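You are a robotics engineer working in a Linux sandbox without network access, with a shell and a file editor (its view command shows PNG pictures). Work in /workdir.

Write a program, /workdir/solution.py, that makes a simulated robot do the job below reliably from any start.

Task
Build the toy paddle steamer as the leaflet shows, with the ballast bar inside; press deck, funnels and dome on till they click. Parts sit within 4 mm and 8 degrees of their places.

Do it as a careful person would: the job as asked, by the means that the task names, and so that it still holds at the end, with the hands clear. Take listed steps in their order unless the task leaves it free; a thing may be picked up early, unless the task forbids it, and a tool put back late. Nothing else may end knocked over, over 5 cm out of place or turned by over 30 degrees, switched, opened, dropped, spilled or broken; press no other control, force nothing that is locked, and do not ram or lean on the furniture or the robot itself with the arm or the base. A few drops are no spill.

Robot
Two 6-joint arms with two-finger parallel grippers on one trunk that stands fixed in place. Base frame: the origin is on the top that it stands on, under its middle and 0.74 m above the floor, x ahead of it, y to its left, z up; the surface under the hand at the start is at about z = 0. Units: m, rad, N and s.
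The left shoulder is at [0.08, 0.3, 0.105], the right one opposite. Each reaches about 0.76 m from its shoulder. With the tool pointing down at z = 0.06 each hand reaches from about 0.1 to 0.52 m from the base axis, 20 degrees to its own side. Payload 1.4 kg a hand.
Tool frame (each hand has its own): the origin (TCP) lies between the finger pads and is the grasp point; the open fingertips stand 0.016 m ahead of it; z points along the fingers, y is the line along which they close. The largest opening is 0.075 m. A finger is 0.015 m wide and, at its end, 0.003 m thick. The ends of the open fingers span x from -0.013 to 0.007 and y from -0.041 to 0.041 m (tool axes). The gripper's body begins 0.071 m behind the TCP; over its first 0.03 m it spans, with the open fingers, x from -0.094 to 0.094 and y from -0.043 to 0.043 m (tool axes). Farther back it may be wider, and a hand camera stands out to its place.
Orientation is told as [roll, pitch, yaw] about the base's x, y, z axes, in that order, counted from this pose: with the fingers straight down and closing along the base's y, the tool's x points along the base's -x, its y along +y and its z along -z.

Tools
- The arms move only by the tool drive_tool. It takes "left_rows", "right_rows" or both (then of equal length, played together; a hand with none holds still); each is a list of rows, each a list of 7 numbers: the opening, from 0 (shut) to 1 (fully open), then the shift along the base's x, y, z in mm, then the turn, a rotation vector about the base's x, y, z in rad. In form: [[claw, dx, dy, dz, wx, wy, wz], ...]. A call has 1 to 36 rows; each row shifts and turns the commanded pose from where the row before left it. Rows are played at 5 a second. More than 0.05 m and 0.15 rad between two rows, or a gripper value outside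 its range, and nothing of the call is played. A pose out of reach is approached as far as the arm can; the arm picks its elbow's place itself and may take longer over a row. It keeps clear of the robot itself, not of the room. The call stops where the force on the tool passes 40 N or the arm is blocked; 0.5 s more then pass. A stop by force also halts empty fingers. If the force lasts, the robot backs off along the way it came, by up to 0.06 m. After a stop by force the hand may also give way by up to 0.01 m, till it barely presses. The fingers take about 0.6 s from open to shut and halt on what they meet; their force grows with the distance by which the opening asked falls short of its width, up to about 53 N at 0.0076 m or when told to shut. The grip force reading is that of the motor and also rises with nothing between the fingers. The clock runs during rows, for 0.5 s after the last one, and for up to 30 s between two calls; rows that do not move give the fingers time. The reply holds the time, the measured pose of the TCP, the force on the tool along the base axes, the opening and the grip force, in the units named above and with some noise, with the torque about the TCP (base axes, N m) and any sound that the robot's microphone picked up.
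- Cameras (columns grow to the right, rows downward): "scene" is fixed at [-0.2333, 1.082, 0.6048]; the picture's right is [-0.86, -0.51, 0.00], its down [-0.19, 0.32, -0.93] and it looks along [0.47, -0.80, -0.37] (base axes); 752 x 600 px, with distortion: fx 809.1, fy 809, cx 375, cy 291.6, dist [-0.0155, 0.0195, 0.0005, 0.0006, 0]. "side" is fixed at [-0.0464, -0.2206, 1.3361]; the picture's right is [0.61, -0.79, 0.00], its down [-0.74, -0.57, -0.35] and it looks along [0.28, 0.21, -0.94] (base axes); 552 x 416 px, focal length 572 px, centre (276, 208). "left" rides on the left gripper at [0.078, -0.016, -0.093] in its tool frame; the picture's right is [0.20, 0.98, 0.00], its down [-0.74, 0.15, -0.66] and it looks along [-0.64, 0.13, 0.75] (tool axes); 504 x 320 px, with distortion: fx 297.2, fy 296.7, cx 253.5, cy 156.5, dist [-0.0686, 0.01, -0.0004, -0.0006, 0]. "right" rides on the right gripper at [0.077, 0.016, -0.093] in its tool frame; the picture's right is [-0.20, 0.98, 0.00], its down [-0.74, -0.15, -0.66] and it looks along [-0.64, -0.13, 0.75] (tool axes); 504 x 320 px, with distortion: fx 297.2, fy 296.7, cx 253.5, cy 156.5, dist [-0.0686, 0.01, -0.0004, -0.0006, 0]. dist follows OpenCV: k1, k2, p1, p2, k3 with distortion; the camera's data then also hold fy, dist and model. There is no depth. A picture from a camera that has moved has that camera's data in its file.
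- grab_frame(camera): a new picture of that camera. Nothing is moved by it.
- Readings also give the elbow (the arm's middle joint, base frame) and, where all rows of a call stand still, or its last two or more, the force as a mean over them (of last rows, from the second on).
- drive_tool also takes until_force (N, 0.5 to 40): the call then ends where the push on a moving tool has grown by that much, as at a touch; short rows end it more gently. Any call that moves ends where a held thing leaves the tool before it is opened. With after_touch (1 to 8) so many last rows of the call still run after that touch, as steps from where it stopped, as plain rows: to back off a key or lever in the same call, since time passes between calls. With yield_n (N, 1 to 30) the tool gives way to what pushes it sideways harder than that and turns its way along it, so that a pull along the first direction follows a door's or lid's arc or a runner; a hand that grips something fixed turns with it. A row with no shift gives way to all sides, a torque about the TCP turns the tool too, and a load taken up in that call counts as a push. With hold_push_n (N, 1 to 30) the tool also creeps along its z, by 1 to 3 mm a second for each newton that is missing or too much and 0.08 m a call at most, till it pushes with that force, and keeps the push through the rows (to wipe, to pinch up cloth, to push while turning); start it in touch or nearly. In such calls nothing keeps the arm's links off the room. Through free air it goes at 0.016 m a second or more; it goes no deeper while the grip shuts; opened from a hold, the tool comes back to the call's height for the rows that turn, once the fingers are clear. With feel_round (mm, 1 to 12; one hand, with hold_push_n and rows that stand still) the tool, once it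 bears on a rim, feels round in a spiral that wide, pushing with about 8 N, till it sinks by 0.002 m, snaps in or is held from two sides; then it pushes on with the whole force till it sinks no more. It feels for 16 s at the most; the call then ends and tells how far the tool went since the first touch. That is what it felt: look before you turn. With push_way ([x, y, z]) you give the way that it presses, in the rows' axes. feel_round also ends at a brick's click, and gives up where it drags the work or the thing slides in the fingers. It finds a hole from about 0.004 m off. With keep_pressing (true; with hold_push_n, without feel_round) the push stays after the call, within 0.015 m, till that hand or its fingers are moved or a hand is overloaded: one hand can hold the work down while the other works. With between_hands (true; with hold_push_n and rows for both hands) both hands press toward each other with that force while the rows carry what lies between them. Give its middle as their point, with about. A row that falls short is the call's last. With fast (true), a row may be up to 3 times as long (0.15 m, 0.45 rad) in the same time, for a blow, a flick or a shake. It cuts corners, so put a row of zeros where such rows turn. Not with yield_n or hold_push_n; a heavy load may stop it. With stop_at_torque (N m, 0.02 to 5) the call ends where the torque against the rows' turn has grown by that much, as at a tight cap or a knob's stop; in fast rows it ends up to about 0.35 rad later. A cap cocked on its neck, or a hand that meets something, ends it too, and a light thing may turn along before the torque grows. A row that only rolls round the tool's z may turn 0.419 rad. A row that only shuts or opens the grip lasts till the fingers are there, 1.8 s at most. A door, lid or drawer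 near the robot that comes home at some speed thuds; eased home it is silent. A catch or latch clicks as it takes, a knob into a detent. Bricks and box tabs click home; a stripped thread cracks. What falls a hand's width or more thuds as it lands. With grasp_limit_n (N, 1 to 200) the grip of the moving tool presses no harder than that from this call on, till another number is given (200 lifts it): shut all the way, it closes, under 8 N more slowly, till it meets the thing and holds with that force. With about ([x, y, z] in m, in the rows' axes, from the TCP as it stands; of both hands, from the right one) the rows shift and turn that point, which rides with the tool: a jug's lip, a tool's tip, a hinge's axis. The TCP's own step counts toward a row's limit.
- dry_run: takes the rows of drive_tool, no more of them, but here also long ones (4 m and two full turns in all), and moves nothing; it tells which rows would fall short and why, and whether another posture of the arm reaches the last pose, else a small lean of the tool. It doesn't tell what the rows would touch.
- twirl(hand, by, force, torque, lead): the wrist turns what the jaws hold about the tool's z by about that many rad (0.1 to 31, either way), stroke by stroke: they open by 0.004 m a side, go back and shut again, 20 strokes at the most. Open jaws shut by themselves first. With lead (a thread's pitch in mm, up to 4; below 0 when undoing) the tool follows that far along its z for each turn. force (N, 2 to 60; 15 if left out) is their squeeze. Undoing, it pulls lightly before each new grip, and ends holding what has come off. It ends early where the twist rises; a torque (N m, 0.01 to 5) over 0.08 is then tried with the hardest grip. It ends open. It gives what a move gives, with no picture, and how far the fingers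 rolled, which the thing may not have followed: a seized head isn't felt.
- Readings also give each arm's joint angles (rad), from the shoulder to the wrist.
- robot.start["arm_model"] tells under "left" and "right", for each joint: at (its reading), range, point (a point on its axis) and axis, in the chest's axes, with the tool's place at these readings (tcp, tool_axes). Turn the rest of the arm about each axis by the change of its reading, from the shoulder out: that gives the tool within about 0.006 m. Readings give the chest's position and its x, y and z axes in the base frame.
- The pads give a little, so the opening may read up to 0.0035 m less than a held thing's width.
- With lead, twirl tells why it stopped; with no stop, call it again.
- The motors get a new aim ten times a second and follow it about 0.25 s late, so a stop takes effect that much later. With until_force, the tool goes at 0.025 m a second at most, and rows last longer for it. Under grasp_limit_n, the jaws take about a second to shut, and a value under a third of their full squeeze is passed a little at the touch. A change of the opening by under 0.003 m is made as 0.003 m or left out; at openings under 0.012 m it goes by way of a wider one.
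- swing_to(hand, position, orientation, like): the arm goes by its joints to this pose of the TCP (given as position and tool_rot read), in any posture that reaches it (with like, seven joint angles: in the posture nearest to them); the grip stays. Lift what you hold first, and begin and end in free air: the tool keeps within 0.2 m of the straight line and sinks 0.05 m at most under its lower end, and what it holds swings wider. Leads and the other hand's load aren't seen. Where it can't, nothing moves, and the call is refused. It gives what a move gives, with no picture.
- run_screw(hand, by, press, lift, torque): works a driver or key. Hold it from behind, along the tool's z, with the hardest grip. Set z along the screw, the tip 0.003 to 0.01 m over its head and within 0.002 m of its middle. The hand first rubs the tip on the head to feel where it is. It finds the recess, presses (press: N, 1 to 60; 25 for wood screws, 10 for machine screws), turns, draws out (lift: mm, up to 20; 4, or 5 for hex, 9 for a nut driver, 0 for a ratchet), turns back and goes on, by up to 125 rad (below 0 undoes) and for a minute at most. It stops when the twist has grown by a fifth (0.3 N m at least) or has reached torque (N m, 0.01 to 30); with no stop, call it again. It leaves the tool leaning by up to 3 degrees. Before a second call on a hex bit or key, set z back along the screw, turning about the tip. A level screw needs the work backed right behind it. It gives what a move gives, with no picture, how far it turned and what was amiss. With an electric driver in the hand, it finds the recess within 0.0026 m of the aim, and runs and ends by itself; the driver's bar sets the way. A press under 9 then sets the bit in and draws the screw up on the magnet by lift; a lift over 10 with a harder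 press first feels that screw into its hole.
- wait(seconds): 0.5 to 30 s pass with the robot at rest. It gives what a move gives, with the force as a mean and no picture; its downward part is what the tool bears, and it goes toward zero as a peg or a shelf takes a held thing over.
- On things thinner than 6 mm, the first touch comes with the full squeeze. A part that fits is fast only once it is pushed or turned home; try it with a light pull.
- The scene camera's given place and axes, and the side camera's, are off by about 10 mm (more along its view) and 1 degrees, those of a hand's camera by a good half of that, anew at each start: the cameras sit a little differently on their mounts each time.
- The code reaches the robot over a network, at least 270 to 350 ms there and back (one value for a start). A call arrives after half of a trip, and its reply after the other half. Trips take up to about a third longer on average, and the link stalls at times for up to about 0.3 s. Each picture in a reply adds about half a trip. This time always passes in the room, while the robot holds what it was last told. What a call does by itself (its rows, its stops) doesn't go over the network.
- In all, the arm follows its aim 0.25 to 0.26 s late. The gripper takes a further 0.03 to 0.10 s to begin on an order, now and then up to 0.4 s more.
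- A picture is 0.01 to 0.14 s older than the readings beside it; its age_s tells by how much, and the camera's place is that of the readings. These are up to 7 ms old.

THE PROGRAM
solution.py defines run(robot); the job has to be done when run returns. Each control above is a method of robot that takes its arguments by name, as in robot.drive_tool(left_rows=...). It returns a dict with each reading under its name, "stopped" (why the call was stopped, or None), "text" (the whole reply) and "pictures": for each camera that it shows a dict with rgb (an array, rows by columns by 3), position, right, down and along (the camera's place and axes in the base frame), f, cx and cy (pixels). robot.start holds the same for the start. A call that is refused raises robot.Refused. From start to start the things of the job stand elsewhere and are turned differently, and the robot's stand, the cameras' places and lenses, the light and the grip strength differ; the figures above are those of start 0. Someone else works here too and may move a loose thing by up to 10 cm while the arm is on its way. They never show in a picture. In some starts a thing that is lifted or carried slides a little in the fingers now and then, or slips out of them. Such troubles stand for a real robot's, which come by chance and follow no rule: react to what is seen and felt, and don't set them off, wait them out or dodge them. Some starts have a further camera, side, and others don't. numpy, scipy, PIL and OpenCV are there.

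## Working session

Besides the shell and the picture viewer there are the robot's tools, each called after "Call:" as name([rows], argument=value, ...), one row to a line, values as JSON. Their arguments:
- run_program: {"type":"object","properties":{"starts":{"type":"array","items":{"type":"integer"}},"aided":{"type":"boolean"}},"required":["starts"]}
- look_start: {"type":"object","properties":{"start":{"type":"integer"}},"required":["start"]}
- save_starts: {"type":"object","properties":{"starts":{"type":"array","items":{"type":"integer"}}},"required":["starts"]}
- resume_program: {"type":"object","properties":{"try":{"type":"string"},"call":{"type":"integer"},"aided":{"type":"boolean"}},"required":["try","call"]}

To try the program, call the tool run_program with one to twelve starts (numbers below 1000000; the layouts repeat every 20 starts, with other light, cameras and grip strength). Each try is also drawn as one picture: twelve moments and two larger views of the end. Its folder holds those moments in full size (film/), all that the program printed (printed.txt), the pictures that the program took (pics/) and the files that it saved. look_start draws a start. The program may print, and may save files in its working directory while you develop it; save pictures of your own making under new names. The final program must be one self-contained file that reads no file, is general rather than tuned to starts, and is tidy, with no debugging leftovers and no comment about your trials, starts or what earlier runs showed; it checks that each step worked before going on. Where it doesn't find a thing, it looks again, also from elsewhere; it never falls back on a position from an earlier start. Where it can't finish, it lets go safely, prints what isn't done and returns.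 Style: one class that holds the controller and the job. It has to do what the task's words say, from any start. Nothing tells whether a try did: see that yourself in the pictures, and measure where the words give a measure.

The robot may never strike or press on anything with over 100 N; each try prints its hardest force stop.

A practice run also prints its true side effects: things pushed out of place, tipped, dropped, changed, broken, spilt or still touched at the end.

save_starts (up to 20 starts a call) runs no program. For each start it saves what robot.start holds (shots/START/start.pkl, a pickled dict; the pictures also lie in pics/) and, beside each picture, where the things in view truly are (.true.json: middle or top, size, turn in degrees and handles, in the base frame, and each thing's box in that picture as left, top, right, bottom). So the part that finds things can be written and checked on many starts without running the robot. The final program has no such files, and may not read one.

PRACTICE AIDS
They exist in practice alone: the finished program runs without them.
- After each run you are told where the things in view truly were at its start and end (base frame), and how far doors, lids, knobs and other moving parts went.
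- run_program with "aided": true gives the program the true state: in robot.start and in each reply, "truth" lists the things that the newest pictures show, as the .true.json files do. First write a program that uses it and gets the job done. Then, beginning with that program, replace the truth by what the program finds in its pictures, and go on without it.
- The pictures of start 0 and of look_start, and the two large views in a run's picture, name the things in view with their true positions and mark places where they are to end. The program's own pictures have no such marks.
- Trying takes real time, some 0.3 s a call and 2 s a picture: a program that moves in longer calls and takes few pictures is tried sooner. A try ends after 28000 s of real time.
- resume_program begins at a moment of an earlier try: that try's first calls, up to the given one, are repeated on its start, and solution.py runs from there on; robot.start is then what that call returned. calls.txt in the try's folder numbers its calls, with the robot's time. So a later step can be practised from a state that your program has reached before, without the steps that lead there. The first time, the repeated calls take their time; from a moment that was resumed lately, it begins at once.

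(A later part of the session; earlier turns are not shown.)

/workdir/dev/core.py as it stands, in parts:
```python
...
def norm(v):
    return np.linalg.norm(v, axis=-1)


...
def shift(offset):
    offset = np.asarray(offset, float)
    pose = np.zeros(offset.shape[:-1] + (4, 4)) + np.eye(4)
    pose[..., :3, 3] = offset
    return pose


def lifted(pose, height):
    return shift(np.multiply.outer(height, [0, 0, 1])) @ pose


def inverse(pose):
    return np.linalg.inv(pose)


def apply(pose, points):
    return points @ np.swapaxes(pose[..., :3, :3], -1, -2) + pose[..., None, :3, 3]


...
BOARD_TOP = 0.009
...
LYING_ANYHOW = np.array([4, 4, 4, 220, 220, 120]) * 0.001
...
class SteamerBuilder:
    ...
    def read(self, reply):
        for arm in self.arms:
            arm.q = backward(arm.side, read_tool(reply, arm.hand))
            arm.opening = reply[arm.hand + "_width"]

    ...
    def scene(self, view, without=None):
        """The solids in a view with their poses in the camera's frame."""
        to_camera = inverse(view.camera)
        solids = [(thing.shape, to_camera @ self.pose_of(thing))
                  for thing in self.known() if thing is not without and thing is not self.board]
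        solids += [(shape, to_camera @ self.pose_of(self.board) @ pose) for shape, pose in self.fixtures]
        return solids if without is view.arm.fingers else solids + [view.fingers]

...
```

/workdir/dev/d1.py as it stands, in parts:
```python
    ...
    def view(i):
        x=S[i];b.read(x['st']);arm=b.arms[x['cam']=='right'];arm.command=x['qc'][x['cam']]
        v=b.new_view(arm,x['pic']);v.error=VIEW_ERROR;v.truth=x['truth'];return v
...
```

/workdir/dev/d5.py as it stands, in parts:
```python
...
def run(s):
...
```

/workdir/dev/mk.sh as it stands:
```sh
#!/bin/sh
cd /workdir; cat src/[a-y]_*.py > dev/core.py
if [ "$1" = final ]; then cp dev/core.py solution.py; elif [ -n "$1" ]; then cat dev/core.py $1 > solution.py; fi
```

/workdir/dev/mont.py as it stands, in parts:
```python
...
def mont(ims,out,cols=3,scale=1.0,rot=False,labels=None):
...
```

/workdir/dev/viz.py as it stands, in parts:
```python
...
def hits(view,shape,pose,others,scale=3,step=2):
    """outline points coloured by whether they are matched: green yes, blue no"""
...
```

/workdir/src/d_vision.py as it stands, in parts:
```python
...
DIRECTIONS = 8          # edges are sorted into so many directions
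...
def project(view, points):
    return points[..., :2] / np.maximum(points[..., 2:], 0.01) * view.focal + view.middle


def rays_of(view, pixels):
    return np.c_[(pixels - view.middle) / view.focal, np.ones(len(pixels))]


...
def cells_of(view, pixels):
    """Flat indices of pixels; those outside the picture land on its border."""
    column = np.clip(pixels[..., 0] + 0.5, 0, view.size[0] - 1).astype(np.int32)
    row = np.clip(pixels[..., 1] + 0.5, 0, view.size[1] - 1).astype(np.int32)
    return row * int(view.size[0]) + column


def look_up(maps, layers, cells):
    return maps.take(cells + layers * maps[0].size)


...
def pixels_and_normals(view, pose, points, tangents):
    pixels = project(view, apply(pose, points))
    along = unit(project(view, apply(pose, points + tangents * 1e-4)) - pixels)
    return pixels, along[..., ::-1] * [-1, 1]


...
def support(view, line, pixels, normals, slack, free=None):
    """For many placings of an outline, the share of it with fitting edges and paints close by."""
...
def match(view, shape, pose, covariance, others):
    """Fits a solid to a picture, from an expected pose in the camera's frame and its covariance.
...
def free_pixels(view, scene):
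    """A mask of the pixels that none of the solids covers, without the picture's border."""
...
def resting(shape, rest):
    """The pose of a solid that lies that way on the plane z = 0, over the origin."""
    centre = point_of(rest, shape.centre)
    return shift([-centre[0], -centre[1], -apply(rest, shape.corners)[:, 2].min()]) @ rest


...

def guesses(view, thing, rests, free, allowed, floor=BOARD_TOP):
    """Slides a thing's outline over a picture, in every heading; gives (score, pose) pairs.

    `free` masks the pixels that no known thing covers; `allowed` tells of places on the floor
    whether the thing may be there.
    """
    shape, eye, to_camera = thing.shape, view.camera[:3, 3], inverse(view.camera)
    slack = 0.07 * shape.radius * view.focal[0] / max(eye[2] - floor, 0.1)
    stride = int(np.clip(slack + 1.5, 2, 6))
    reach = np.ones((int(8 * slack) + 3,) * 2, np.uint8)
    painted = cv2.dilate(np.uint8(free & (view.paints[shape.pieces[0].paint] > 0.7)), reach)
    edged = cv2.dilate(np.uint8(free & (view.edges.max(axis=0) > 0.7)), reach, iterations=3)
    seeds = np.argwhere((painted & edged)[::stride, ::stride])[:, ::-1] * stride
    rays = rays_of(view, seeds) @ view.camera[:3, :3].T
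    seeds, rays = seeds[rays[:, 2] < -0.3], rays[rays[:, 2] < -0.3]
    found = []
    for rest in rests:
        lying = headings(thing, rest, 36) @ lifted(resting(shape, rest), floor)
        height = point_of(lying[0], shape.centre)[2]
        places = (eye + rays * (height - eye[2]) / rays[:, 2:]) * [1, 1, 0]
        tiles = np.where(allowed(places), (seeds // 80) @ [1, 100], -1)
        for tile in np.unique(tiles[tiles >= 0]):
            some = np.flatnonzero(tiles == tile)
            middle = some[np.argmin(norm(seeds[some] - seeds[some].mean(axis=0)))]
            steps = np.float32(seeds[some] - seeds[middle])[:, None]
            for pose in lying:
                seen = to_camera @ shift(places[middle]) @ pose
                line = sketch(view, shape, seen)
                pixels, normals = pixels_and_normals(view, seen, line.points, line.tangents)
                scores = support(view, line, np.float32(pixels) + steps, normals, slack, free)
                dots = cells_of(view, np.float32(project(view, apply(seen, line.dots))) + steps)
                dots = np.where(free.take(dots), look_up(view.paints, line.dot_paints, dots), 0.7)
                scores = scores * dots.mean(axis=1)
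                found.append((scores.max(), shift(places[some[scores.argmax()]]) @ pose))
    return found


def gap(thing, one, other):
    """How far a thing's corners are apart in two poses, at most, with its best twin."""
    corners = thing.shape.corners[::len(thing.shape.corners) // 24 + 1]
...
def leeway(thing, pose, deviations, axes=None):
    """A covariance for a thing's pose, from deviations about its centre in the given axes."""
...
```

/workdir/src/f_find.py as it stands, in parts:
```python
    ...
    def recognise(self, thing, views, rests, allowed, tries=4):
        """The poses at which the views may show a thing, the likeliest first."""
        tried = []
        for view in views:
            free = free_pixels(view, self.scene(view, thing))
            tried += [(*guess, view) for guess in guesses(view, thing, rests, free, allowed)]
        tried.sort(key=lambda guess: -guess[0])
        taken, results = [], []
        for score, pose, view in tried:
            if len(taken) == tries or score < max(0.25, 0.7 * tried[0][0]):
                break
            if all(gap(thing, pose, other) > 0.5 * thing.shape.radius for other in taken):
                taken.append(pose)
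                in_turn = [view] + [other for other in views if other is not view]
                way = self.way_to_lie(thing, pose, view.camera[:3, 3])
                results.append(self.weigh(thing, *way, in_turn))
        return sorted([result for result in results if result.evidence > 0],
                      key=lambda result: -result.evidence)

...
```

View /workdir/v/a.png

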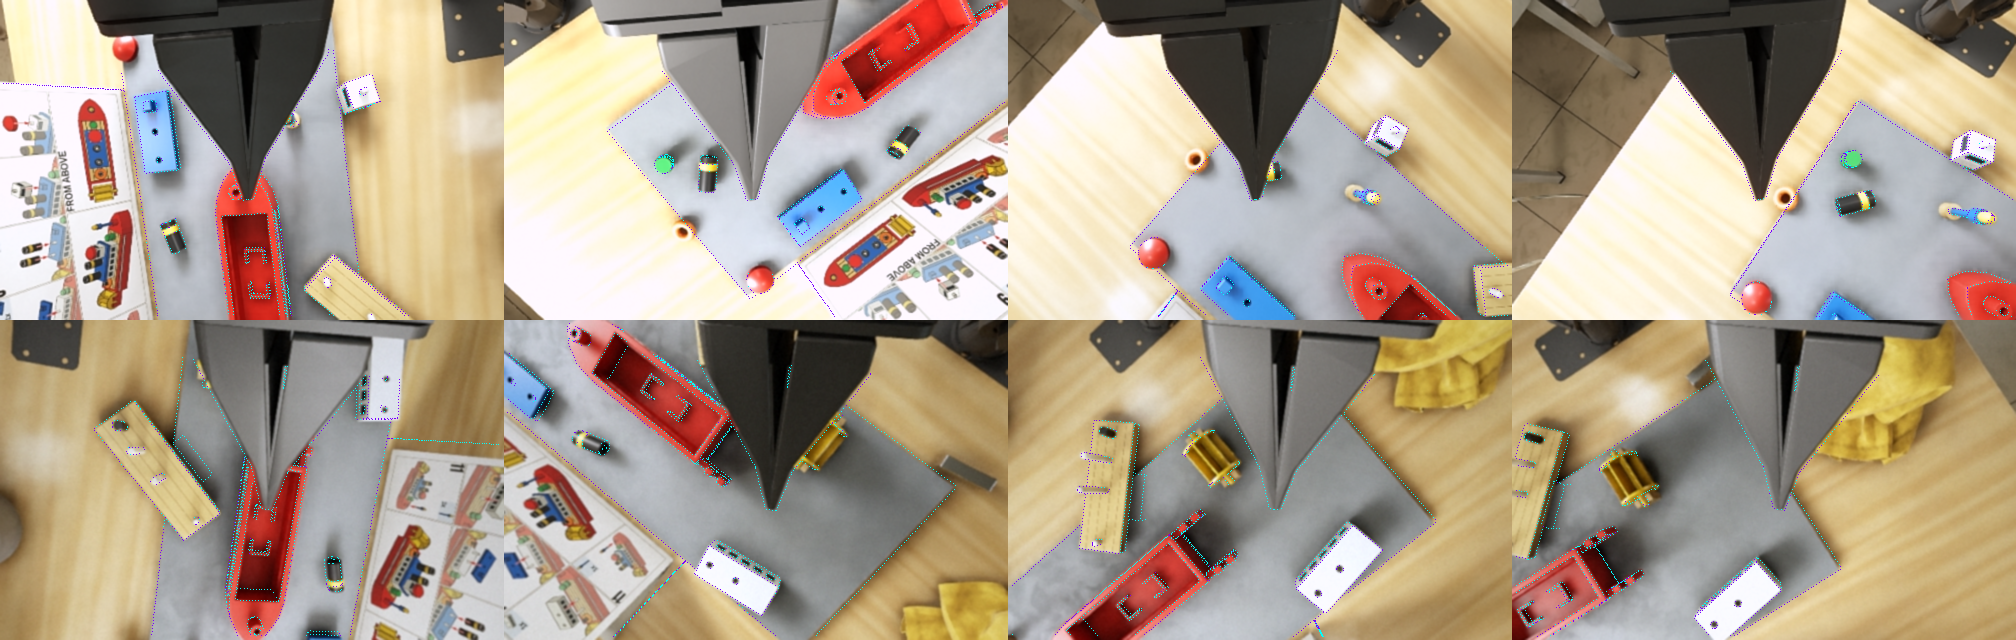

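```bash
cd /workdir && export OMP_NUM_THREADS=1 && python3 - <<'EOF'
s=open('src/d_vision.py').read()
a=s.index("def guesses(");b=s.index("    rays = rays_of(view, seeds) @")
s=s[:a]+'''def seed_pixels(view, paint, size, free):
    """Pixels where a thing of that paint and radius may be: with edges both ways around them."""
    around = np.ones((2 * int(size) + 5,) * 2, np.uint8)
    edged = np.stack([cv2.dilate(np.uint8(free & (layer > 0.75)), around) for layer in view.edges])
    cornered = (edged & np.roll(edged, DIRECTIONS // 2, axis=0)).any(axis=0)
    painted = cv2.blur(np.where(free, view.paints[paint], 0.3), (int(size * 0.4) + 1,) * 2) > 0.5
    painted = cv2.dilate(np.uint8(painted), np.ones((int(size) + 3,) * 2, np.uint8))
    stride = int(np.clip(0.07 * size + 1.5, 2, 6))
    return np.argwhere((painted & cornered)[::stride, ::stride])[:, ::-1] * stride


def guesses(view, thing, rests, free, allowed):
    """Slides a thing's outline over a picture, in every heading; gives (score, pose) pairs.

    `free` masks the pixels that no known thing covers; `allowed` tells of places on the board's
    level whether the thing may be there.
    """
    shape, eye, to_camera = thing.shape, view.camera[:3, 3], inverse(view.camera)
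    size = shape.radius * view.focal[0] / max(eye[2], 0.12)
    seeds = seed_pixels(view, shape.pieces[0].paint, size, free)
'''+s[b:]
s=s.replace("lifted(resting(shape, rest), floor)","lifted(resting(shape, rest), BOARD_TOP)").replace("normals, slack, free)\n                dots","normals, 0.07 * size, free)\n                dots")
s=s.replace("""                pixels, normals = pixels_and_normals(view, seen, line.points, line.tangents)
                scores = support(view, line, np.float32(pixels) + steps, normals, 0.07 * size, free)
                dots = cells_of(view, np.float32(project(view, apply(seen, line.dots))) + steps)
                dots = np.where(free.take(dots), look_up(view.paints, line.dot_paints, dots), 0.7)
                scores = scores * dots.mean(axis=1)
                found.append((scores.max(), shift(places[some[scores.argmax()]]) @ pose))
""","""                dots = cells_of(view, np.float32(project(view, apply(seen, line.dots))) + steps)
                filled = np.where(free.take(dots), look_up(view.paints, line.dot_paints, dots), 0.5).mean(axis=1)
                fair = np.flatnonzero(filled > 0.52)
                if len(fair):
                    pixels, normals = pixels_and_normals(view, seen, line.points, line.tangents)
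                    pixels = np.float32(pixels) + steps[fair]
                    scores = filled[fair] * support(view, line, pixels, normals, 0.07 * size, free)
                    found.append((scores.max(), shift(places[some[fair[scores.argmax()]]]) @ pose))
""")
open('src/d_vision.py','w').write(s)
s=open('src/f_find.py').read()
s=s.replace("tries=4","tries=8").replace("max(0.25, 0.7 * tried[0][0])","max(0.2, 0.7 * tried[0][0])")
s=s.replace("""        return sorted([result for result in results if result.evidence > 0],
                      key=lambda result: -result.evidence)""","""        return sorted(results, key=lambda result: -result.evidence)""")
open('src/f_find.py','w').write(s)
EOF
sh dev/mk.sh; cd dev; cat > d3.py <<'EOF'
import sys;sys.argv=['']
from d5 import *
import d5;d5.V=True
b,views=run(27);t=b.parts[0];t.local=None;ims=[]
for v in views:
    G=sorted(guesses(v,t,t.rests,free_pixels(v,b.scene(v)),b.within_reach),key=lambda g:-g[0])
    print([(round(float(g[0]),2),g[1][:2,3].round(2).tolist()) for g in G[:3]])
    for g in G[:3]:
        if norm(g[1][:2,3]-[.15,.39])<.05:
            f=match(v,t.shape,inverse(v.camera)@g[1],leeway(t,g[1],LYING_ANYHOW),[]);print(f.share,f.surprise,f.length)
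            ims.append(hits(v,t.shape,f.pose,[],7,1))
if ims:mont(ims,'../v/a.png',6,1)
EOF
python3 d3.py
```

```text
27 0.88/8 0.79/3 | [0.82:298 0.65:125 0.50:-10] 0.87/4 0.83/24 0.84/7 0.86/1 0.93/5 0.89/11 3.1
  off [ 2.1  -4.4   0.03] board [0.9 2.4] leaflet -0.06 [-0.063] 0.8
   dome  [-4.  0. -1.] tilt 2/0 yaw -0/5 [0.91:48t] 0.3
   paddle wheel  [ 1.  0. -3.] tilt 96/11 yaw 88/-90 [0.60:13t 0.45:-6t 0.39:-7t 0.46:-7t] 2.7
   roof  [-0.  0. -6.] tilt 1/0 yaw -91/-90 [0.89:148t 0.79:107t] 1.7
   mast  [-2.  4. -0.] tilt 6/0 yaw 0/-90 [0.71:17t] 0.2
   barrel  [-4.  3. -0.] tilt 0/0 yaw -0/124 [0.79:24] 1.0
   lifebuoy  [-5.  1.  1.] tilt 16/24 yaw 1/-13 [0.48:-3t] 0.3
   cabin  [ 1. -1. -0.] tilt 0/0 yaw 99/99 [0.85:167 0.78:134 0.47:-22] 4.4
   wheelhouse  [-1.  2.  0.] tilt 18/19 yaw 12/-169 [0.88:93t] 1.2
   rear funnel  [-2. -0. -0.] tilt 90/90 yaw 17/169 [0.83:62 0.82:56 0.85:42] 3.9
   front funnel  [-3.  2. -0.] tilt 90/90 yaw -131/-63 [0.85:42] 3.5
   deck  [ 1.  2. -0.] tilt 6/6 yaw -46/-46 [0.86:229t 0.65:91t 0.39:-24 0.32:-39] 3.7
   ballast bar BAD [  47. -267.    3.] tilt 92/90 yaw 134/99 [0.58:10t 0.54:5 0.52:3t 0.51:1] 4.0
[(0.45, [0.27, -0.12]), (0.44, [0.47, -0.1]), (0.44, [0.27, -0.14])]
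[(0.49, [0.29, -0.26]), (0.48, [0.29, -0.26]), (0.47, [0.29, -0.27])]
[(0.42, [0.49, -0.24]), (0.41, [0.27, -0.15]), (0.38, [0.49, -0.24])]
[(0.45, [0.09, -0.24]), (0.44, [0.25, -0.32]), (0.44, [0.09, -0.24])]
[(0.45, [0.09, -0.33]), (0.45, [0.09, -0.37]), (0.45, [0.09, -0.33])]
[(0.52, [0.25, 0.12]), (0.49, [0.24, 0.12]), (0.49, [0.45, -0.1])]
[(0.53, [0.23, 0.27]), (0.47, [0.46, -0.09]), (0.46, [0.46, -0.1])]
[(0.54, [0.5, 0.35]), (0.5, [0.5, 0.34]), (0.47, [0.29, 0.09])]
[(0.53, [0.5, 0.35]), (0.53, [0.48, 0.37]), (0.51, [0.48, 0.37])]
[(0.57, [0.5, 0.35]), (0.57, [0.5, 0.36]), (0.57, [0.5, 0.35])]
```

```bash
cd /workdir; ls; ls src dev; wc -l src/*; cat dev/mk.sh; cat src/a_geo.py
```

```text
dev
pics
runs
shots
solution.py
src
start0
v
dev:
__pycache__
ba.pkl
ba.py
ba0.pkl
ba2.py
baview.py
boot.pkl
boot.py
core.py
d1.py
d2.py
d3.py
d4.py
d5.py
drv.py
fing.pkl
fing0.py
fing1.py
gt.py
gt21.pkl
gt23.pkl
gt26.pkl
gt27.pkl
gt29.pkl
gt30.pkl
gt31.pkl
gt33.pkl
gt34.pkl
gt37.pkl
k1.pkl
k1.py
k2.py
k3.py
k4.py
kin.py
kin0.py
lay.py
lay2.py
mk.sh
mod0.py
mont.py
show.py
sv.py
t1.py
t2.py
t3.py
t4.py
t5.py
vis0.py
viz.py

src:
a_geo.py
b_parts.py
c_kit.py
d_vision.py
e_filter.py
f_find.py
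  181 src/a_geo.py
  111 src/b_parts.py
  123 src/c_kit.py
  390 src/d_vision.py
  159 src/e_filter.py
   93 src/f_find.py
 1057 total
#!/bin/sh
cd /workdir; cat src/[a-y]_*.py > dev/core.py
if [ "$1" = final ]; then cp dev/core.py solution.py; elif [ -n "$1" ]; then cat dev/core.py $1 > solution.py; fi
"""Builds the toy paddle steamer with two arms and their hand cameras.

Every part is known by a small solid model.  The models are matched to the pictures of the
hand cameras, and one Kalman filter holds both the poses of the parts and the errors of the
arms' readings.  For each part a planner picks the hand and the grasp, with a stop on the work
board if the part has to be turned over or round.  The part is lined up over its place by sight,
lowered into it, pressed if it has to click, and looked at again before the next one is taken.
"""
from functools import lru_cache
from types import SimpleNamespace as Record

import cv2
import numpy as np
from scipy.linalg import block_diag
from scipy.spatial import ConvexHull, cKDTree
from scipy.spatial.transform import Rotation

X, Y, Z = 0, 1, 2
MM = 0.001
HALF, QUARTER = np.pi, np.pi / 2


# ---------------------------------------------------------------------------------------------
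# Rigid motions: 4 x 4 matrices, singly or in stacks
# ---------------------------------------------------------------------------------------------

def norm(v):
    return np.linalg.norm(v, axis=-1)


def unit(v):
    return v / (norm(v)[..., None] + 1e-12)


def turn(axis, angle):
    angle = np.asarray(angle, float)
    pose = np.zeros(angle.shape + (4, 4)) + np.eye(4)
    i, j = (axis + 1) % 3, (axis + 2) % 3
    pose[..., i, i] = pose[..., j, j] = np.cos(angle)
    pose[..., j, i] = np.sin(angle)
    pose[..., i, j] = -np.sin(angle)
    return pose


def shift(offset):
    offset = np.asarray(offset, float)
    pose = np.zeros(offset.shape[:-1] + (4, 4)) + np.eye(4)
    pose[..., :3, 3] = offset
    return pose


def lifted(pose, height):
    return shift(np.multiply.outer(height, [0, 0, 1])) @ pose


def inverse(pose):
    return np.linalg.inv(pose)


def apply(pose, points):
    return points @ np.swapaxes(pose[..., :3, :3], -1, -2) + pose[..., None, :3, 3]


def point_of(pose, point):
    return pose[..., :3, :3] @ point + pose[..., :3, 3]


def motion(vector):
    """The pose for a shift and a rotation vector, given as six numbers."""
    vector = np.array(vector, float)
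    pose = shift(vector[..., :3])
    pose[..., :3, :3] = Rotation.from_rotvec(vector[..., 3:]).as_matrix()
    return pose


def vector_of(pose):
    """The six numbers of a pose; undoes motion."""
    turned = Rotation.from_matrix(pose[..., :3, :3]).as_rotvec()
    return np.concatenate([pose[..., :3, 3], turned], axis=-1)


def swing(start, end):
    """The smallest rotation that takes one direction to another."""
    axis = np.cross(start, end)
    angle = np.arctan2(norm(axis), np.dot(start, end))
    if norm(axis) < 1e-9:
        axis = np.cross(start, np.eye(3)[np.argmin(np.abs(start))])
    return motion(np.r_[0, 0, 0, unit(axis) * angle])


def spread(frame, deviations):
    """The covariance of a pose whose six deviations are given in a frame fixed to it."""
    axes = frame[:3, :3]
    carry = np.block([[axes, np.cross(frame[:3, 3], axes.T).T], [np.zeros((3, 3)), axes]])
    return carry @ np.diag(np.square(deviations)) @ carry.T


# ---------------------------------------------------------------------------------------------
# The arms
# ---------------------------------------------------------------------------------------------

SIDES = {"left": 1, "right": -1}
JOINT_LOW = np.array([-2.583, -1.535, 0.035, -1.535, 0.035, -2.059])
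JOINT_HIGH = np.array([3.019, 2.059, 3.054, 1.535, 3.106, 2.059])
STIFFNESS = np.array([80, 80, 80, 10, 10, 10.0])          # N m / rad
FRICTION = np.array([8, 20, 15, 13, 15, 14]) * 0.001      # rad by which a joint trails its command
PARKED = np.array([-0.25, -0.2, 1.5, 1.35, 1.57, 0.0])
FULL_OPENING = 0.075
FINGERS_DOWN = turn(Y, HALF)


def forward(side, q):
    """The pose of the tool for joint angles."""
    q = np.moveaxis(q, -1, 0)
    return (shift([0.06, 0.3 * side, 0.105]) @ turn(Z, -side * q[0]) @ shift([0.02, 0, 0])
            @ turn(Y, q[1]) @ shift([0, 0, 0.264]) @ turn(Y, q[2]) @ shift([-0.06, 0, 0.245])
            @ turn(Y, q[3]) @ shift([0, 0, 0.0748]) @ turn(X, -side * (q[4] - QUARTER))
            @ turn(Z, -side * q[5]) @ shift([0.044, 0, 0.1655]))


def backward(side, tool):
    """The joint angles for a pose of the tool; the elbow is left straight where it is too far."""
    wrist = point_of(tool, [-0.044, 0, -0.1655]) - [0.06, 0.3 * side, 0.105]
    heading = np.arctan2(wrist[..., 1], wrist[..., 0])
    hand = turn(Z, -heading) @ tool
    pitch = np.arctan2(hand[..., 0, 2], hand[..., 2, 2]) % (2 * np.pi)
    lean = -np.arcsin(np.clip(hand[..., 1, 2], -1, 1))
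    roll = np.arctan2(hand[..., 1, 0], hand[..., 1, 1])
    out = norm(wrist[..., :2]) - 0.02 - 0.0748 * np.sin(pitch)
    up = wrist[..., 2] - 0.0748 * np.cos(pitch)
    upper, fore = 0.264, np.hypot(0.245, 0.06)
    bend = np.arccos(np.clip((out**2 + up**2 - upper**2 - fore**2) / (2 * upper * fore), -1, 1))
    shoulder = np.arctan2(out, up) - np.arctan2(fore * np.sin(bend), upper + fore * np.cos(bend))
    elbow = bend + np.arctan2(0.06, 0.245)
    return np.stack([-side * heading, shoulder, elbow, pitch - shoulder - elbow,
                     QUARTER - side * lean, -side * roll], axis=-1)


def joint_room(q):
    """How far the tightest joint is from the end of the range that is put to use."""
    low = np.maximum(JOINT_LOW, [-1.7, -1.0, 0.45, -1.0, 0.5, -9])
    high = np.minimum(JOINT_HIGH, [1.7, 1.7, 2.9, 9, 2.64, 9])
    return np.minimum(q - low, high - q).min(axis=-1)


def tool_jacobian(side, q):
    """How the tool centre point moves with each joint (3 x 6)."""
    moved = forward(side, q + 1e-5 * np.eye(6))[:, :3, 3]
    return (moved - forward(side, q)[:3, 3]).T / 1e-5


def read_tool(reply, hand):
    pose = shift(reply[hand + "_position"])
    pose[:3, :3] = Rotation.from_euler("xyz", reply[hand + "_tool_rot"]).as_matrix()
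    return pose @ FINGERS_DOWN


def read_camera(picture):
    pose = shift(picture["position"])
    axes = np.c_[picture["right"], picture["down"], picture["along"]]
    pose[:3, :3] = Rotation.from_matrix(axes).as_matrix()
    return pose


def hand_balls(opening):
    """Balls that cover the hand, in the tool frame: centres and radii, with a safety margin."""
    balls = []
    for z, thickness, margin, count in [(12.2, 2.7, 0, 4), (8.5, 3.4, 0, 4), (4, 4.2, 0, 5),
                                        (-2, 5.3, 0, 5), (-9, 6.6, 0.5, 5), (-18, 9.4, 1, 5),
                                        (-30, 14.4, 1.5, 5), (-45, 20.6, 2, 4), (-62, 27, 2, 4)]:
        radius = thickness / 2
        rear = -6.8 - 0.89 * (13.5 - z)
        for x in np.linspace(rear + radius, 5.9 - radius, count):
            y = opening / 2 / MM + radius + margin
            balls += [(x, side * y, z, radius + margin) for side in (1, -1)]
    balls += [(x, y, -88, 24) for x in (-76, -44, -12) for y in (-25, 0, 25)]
    balls += [(-44, 0, -125, 42), (-44, 0, -170, 50), (78, 0, -100, 36), (35, 0, -115, 20)]
    balls = np.array(balls) * MM
    return balls[:, :3], balls[:, 3]
```

```bash
cd /workdir; cat src/b_parts.py src/c_kit.py
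```

```text
# ---------------------------------------------------------------------------------------------
# Solid models: unions of convex pieces, measured in mm
# ---------------------------------------------------------------------------------------------

# A piece that is painted BULK takes up room and hides other things, but its edges are not used.
NOTHING, RED, YELLOW, BLUE, GREEN, ORANGE, WHITE, BLACK, WOOD, GREY, HOLE, FINGER, BULK = range(13)


def box(xs, ys, zs):
    """Corners of a box; a single number stands for the span from minus to plus that much."""
    xs, ys, zs = [(-span, span) if np.isscalar(span) else span for span in (xs, ys, zs)]
    return np.array([(x, y, z) for x in xs for y in ys for z in zs], float)


def lathe(profile, x=0.0, sides=32):
    """Corners of a body of revolution about an upright axis, from (radius, height) pairs."""
    angle = (np.arange(sides) + 0.5) * 2 * np.pi / sides
    ring = np.c_[np.cos(angle), np.sin(angle), 0 * angle] * 2 / (1 + np.cos(np.pi / sides))
    return np.vstack([ring * radius + [x, 0, z] for radius, z in profile])


def rod(radius, bottom, top, x=0.0):
    return lathe([(radius, bottom), (radius, top)], x)


def peg(radius, bottom, top, x=0.0):
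    return lathe([(radius, bottom), (radius, top - 1.5), (radius - 1.5, top)], x)


def piece(paint, corners):
    """A convex piece: its planes, its edges with the normals beside them, and surface points."""
    corners = np.asarray(corners, float) * MM
    hull = ConvexHull(corners)
    normals = hull.equations[:, :3]
    edges = np.array([(*np.delete(hull.simplices[i], k), i, j)
                      for i, beside in enumerate(hull.neighbors) for k, j in enumerate(beside)
                      if i < j and normals[i] @ normals[j] < 0.99999])
    points = []
    for a, b, c in corners[hull.simplices]:
        steps = [np.linspace(0, 1, min(int(norm(far - a) / 0.002) + 2, 100)) for far in (b, c)]
        s, t = [grid.reshape(-1, 1) for grid in np.meshgrid(*steps)]
        points.append((a + s * (b - a) + t * (c - a))[(s + t)[:, 0] <= 1.001])
    centre = (corners.min(axis=0) + corners.max(axis=0)) / 2
    return Record(paint=paint, corners=corners, planes=np.unique(hull.equations.round(6), axis=0),
                  ends=corners[edges[:, :2]], beside=normals[edges[:, 2:]], centre=centre,
                  radius=norm(corners - centre).max(), points=np.vstack(points))


def thinned(points, spacing):
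    return points[np.unique(np.round(points / spacing), axis=0, return_index=True)[1]]


def solid(*painted):
    pieces = [piece(paint, corners) for paint, corners in painted]
    drawn = [p for p in pieces if p.paint != BULK]
    corners = np.vstack([p.corners for p in pieces])
    centre = (corners.min(axis=0) + corners.max(axis=0)) / 2
    beside = np.vstack([p.beside for p in drawn])
    return Record(pieces=pieces, corners=corners[ConvexHull(corners).vertices], centre=centre,
                  radius=norm(corners - centre).max(), ends=np.vstack([p.ends for p in drawn]),
                  beside=beside, sharp=(beside[:, 0] * beside[:, 1]).sum(axis=1) < 0.6,
                  centres=np.array([p.centre for p in pieces]),
                  radii=np.array([p.radius for p in pieces]), sketches={},
                  points=thinned(np.vstack([corners] + [p.points for p in pieces]), 0.002))


def hull_solid():
    bow = [(x, side * y, z) for x, y in [(86.7, 37.2), (110, 33.4), (135, 19.2), (149.4, 0.05)]
           for side in (1, -1) for z in (0.3, 37)]
    painted = [(RED, box((-93.8, 86.7), 37.2, (0.3, 5.8))), (RED, bow),
               (RED, box((-93.8, -86.8), 37.2, (0.3, 37))),
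               (RED, rod(8.7, 37, 55.7, 118)), (HOLE, rod(4.2, 37, 55.75, 118))]
    for side in (1, -1):
        fork = (side * 28.7, side * 36.9)
        painted += [(RED, box((-93.8, 86.7), (side * 29.9, side * 37.2), (0.3, 37))),
                    (BULK, box(86.8, (side * 26.8, side * 29.9), (23, 27))),
                    (WHITE, box((-92, 86), (side * 36, side * 37.9), (25.2, 31))),
                    (RED, box((-138.7, -93.8), fork, (16.5, 29.5))),
                    (RED, box((-138.7, -128.6), fork, (29.5, 42.7))),
                    (RED, box((-119.6, -109.4), fork, (29.5, 42.7))),
                    (RED, box((side * 30.8, side * 33.7), 13.7, (5.8, 12.4))),
                    (RED, box((14, 30.8), (side * 10.8, side * 13.7), (5.8, 12.4))),
                    (RED, box((-30.8, -14), (side * 10.8, side * 13.7), (5.8, 12.4)))]
    return solid(*painted)


def ring_solid(paint, radius, thickness):
    angle = np.arange(16) * np.pi / 8
    section = np.c_[radius + thickness * np.cos(angle), 0 * angle, thickness * np.sin(angle)]
    sections = apply(turn(Z, np.arange(26) * np.pi / 12), section)
    ring = solid(*[(paint, np.vstack(sections[i:i + 3])) for i in range(24)])
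    once = np.unique(ring.ends.mean(axis=1).round(6), axis=0, return_index=True)[1]
    smooth = once[~ring.sharp[once]]
    ring.ends, ring.beside, ring.sharp = ring.ends[smooth], ring.beside[smooth], ring.sharp[smooth]
    return ring


@lru_cache(maxsize=8)
def finger_solid(opening):
    """Both fingers as the hand camera sees them, in the tool frame."""
    levels = np.array([
        [(5.9, -0.2, 13.7), (5.9, 2.6, 13.7), (-6.8, -0.4, 12.4), (-6.8, 2.6, 12.4)],
        [(5.9, 0.6, -12.7), (5.9, 7.2, -12.7), (-29.4, 0.9, -12.7), (-29.4, 5.8, -12.7)],
        [(5.9, 2.6, -45.9), (5.9, 21.1, -45.9), (-59.4, 2.7, -45.9), (-59.4, 15, -45.9)],
        [(5.9, 3.2, -55.2), (5.9, 24.8, -55.2), (-67.9, 3.2, -55.2), (-67.9, 24.8, -55.2)],
    ]) + [0, opening / 2 / MM, 0]
    return solid((BULK, box((-94, 5), 46, (-100, -55))),
                 *[(FINGER, np.vstack(span) * [1, side, 1])
                   for side in (1, -1) for span in (levels[:2], levels[1:])])


# ---------------------------------------------------------------------------------------------
# The kit: what each part looks like, how it may lie, where it is gripped and where it belongs
# ---------------------------------------------------------------------------------------------

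UPRIGHT, UPSIDE_DOWN = np.eye(4), turn(X, HALF)
ON_SIDE, ON_OTHER_SIDE = turn(X, QUARTER), turn(X, -QUARTER)
ROUND = turn(Z, np.arange(24) * np.pi / 12)
ROUND_EITHER_WAY = np.vstack([ROUND, ROUND @ UPSIDE_DOWN])
BOARD_TOP = 0.009
BOARD_HALF = np.array([0.15, 0.36])


def grip(centre, width, closing=UPRIGHT, short=0.0, cost=0.0):
    """The jaws close along the y axis of `closing`, with the pads `short` mm before `centre`."""
    return Record(frame=shift(np.multiply(centre, MM)) @ closing, width=width * MM,
                  short=short * MM, cost=cost)


def item(name, shape, rests=(UPRIGHT,), usual=1, twins=(UPRIGHT,), grips=(), carrier=None,
         seat=(0, 0, 0), depth=0.0, clicks=False, stand=None):
    """One thing of the job.

    rests: the ways it can lie, of which the first `usual` are looked for first
    twins: the turns that leave it looking the same
    carrier, seat, depth: the part that takes it, its place there, and how far it sinks into it
    stand: the holder in which it is handed out
    """
    return Record(name=name, shape=shape, rests=np.array(rests), usual=usual, twins=np.array(twins),
                  grips=grips, carrier=carrier, seat=shift(np.multiply(seat, MM)), depth=depth * MM,
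                  clicks=clicks, stand=stand)


def leaflet_steps():
    """The loose parts in the order in which the leaflet puts them on."""
    along_x, along_z = turn(Z, QUARTER), ON_SIDE
    any_face = [UPRIGHT, UPSIDE_DOWN, ON_SIDE, ON_OTHER_SIDE]

    ballast = item(
        "ballast bar", solid((GREY, box(29.8, 9.8, 7.8))), [UPRIGHT, ON_SIDE], 2,
        twins=[UPRIGHT] + [turn(axis, HALF) for axis in (X, Y, Z)],
        grips=[grip((0, 0, 0), 20, short=1), grip((0, 0, 0), 60, along_x, cost=0.5),
               grip((0, 0, 0), 16, along_z)],
        carrier="hull", seat=(0, 0, 13.8), depth=6.6)

    wheel = item(
        "paddle wheel",
        solid((YELLOW, rod(24, 23, 26)), (YELLOW, rod(24, -26, -23)), (YELLOW, rod(4, -39.7, 39.7)),
              (BULK, rod(21, -23, 23))),
        [ON_SIDE, turn(X, 0.6)], twins=ROUND_EITHER_WAY,
        grips=[grip((0, 0, 0), 52, along_z, short=17), grip((0, 0, 24), 48, cost=1)],
        carrier="hull", seat=(-124.1, 0, 33.5), depth=13.2,
        stand=solid(*[(WOOD, box(15, (side * 28.5, side * 37), (0, 31))) for side in (1, -1)]))
    wheel.seat = wheel.seat @ ON_SIDE

    deck = item(
        "deck",
        solid((WOOD, box(86, 29, (0, 11))), (BLACK, peg(5.7, 11, 31.2, -69.2)),
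              (WHITE, peg(3.9, 11, 60.7, -34)), (WHITE, peg(3.9, 11, 60.7, 6)),
              (WHITE, peg(3.9, 11, 23.3, 74.2))), any_face,
        grips=[grip((6, 0, 40), 7.8, closing) for closing in ROUND[:12:2]]
        + [grip((0, 0, 5.5), 58, short=2.5, cost=1)],
        carrier="hull", seat=(0, 0, 27), depth=10, clicks=True)

    lifebuoy = item(
        "lifebuoy", ring_solid(ORANGE, 11.6, 5.1), twins=ROUND_EITHER_WAY,
        grips=[grip((0, 0, 0), 33.4, short=0.7)], carrier="deck", seat=(-69.2, 0, 16.1), depth=18)

    barrel = item(
        "barrel",
        solid((GREEN, rod(10, 0, 26)), (BLACK, rod(10.2, 5.3, 7.1)), (BLACK, rod(10.2, 18.8, 20.6)),
              (HOLE, rod(4.4, -0.05, 5))), [UPRIGHT, ON_SIDE, UPSIDE_DOWN], 2, ROUND,
        grips=[grip((0, 0, 14), 20.4), grip((0, 0, 20), 20.4, cost=0.3)],
        carrier="deck", seat=(74.2, 0, 11), depth=12.5)

    cabin = item(
        "cabin",
        solid((WHITE, box(52, 23, (0, 27.8))), *[(HOLE, rod(4.3, -0.05, 27.85, x)) for x in (-39, 1)],
              *[(BLACK, box((x - 6.4, x + 6.4), 23.2, (7.8, 19.6))) for x in range(-38, 39, 19)]),
        [UPRIGHT, ON_SIDE, ON_OTHER_SIDE],
        grips=[grip((0, 0, 14), 46), grip((0, 0, 14), 28, along_z)]
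        + [grip((x, 0, 14), 46, cost=0.7) for x in (-25, 25)],
        carrier="deck", seat=(5, 0, 11), depth=50)

    roof = item(
        "roof",
        solid((BLUE, box(55, 26, (0, 9))), *[(HOLE, rod(4.25, -0.05, 9.05, x)) for x in (-39, 1)],
              (BLUE, np.vstack([box((29.1, 42.9), 6.9, (9, 19.3)), box((30.6, 41.4), 5.4, (20.8,))]))),
        any_face[:2],
        grips=[grip((0, 0, 4.5), 52)] + [grip((x, 0, 4.5), 52, cost=0.7) for x in (-25, 25)],
        carrier="deck", seat=(5, 0, 39), depth=22, stand=solid((WOOD, box(48, 18, (0, 9.5)))))

    funnel = solid((BLACK, rod(10.9, 0, 43.8)), (YELLOW, rod(11.05, 26.8, 36)),
                   (HOLE, rod(4.2, -0.05, 5)))
    funnels = [item(name, funnel, [ON_SIDE, UPRIGHT, UPSIDE_DOWN], 1, ROUND,
                    grips=[grip((0, 0, 24), 22), grip((0, 0, 33), 22, cost=0.2)],
                    carrier="deck", seat=(x, 0, 48), depth=13, clicks=True)
               for name, x in [("rear funnel", -34), ("front funnel", 6)]]

    wheelhouse = item(
        "wheelhouse",
        solid((WHITE, box(15.9, 15.9, (0, 29.8))), (WHITE, peg(3.9, 29.8, 37.8)),
              (BLACK, box(11, 16.1, (17.3, 26.1))), (BLACK, box(16.1, 11, (17.3, 26.1))),
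              (HOLE, box(7.5, 7.5, (-0.05, 5)))), [UPRIGHT, ON_SIDE, UPSIDE_DOWN], twins=ROUND[::6],
        grips=[grip((0, 0, 16), 32)], carrier="roof", seat=(36, 0, 9), depth=12)

    dome = item(
        "dome",
        solid((RED, lathe([(18.9, 0), (18.9, 8.2), (13.5, 13), (7, 16.1), (1, 18.3)])),
              (HOLE, rod(4.3, -0.05, 5))), any_face[:2], twins=ROUND,
        grips=[grip((0, 0, 5), 38, short=0.8)],
        carrier="wheelhouse", seat=(0, 0, 30), depth=8, clicks=True)

    mast = item(
        "mast",
        solid((BLUE, rod(3.7, 0, 52.6)), (BLUE, rod(7.7, 52.6, 65.6)),
              (YELLOW, lathe([(6, 65.6), (6, 75.1), (3, 79.8)]))),
        [UPRIGHT, turn(X, QUARTER - 0.075)], twins=ROUND,
        grips=[grip((0, 0, 59), 15.4)], carrier="hull", seat=(118, 0, 37.7), depth=18,
        stand=solid((WOOD, rod(10, 0, 15.4))))

    return [ballast, wheel, deck, lifebuoy, barrel, cabin, roof, *funnels, wheelhouse, dome, mast]
```

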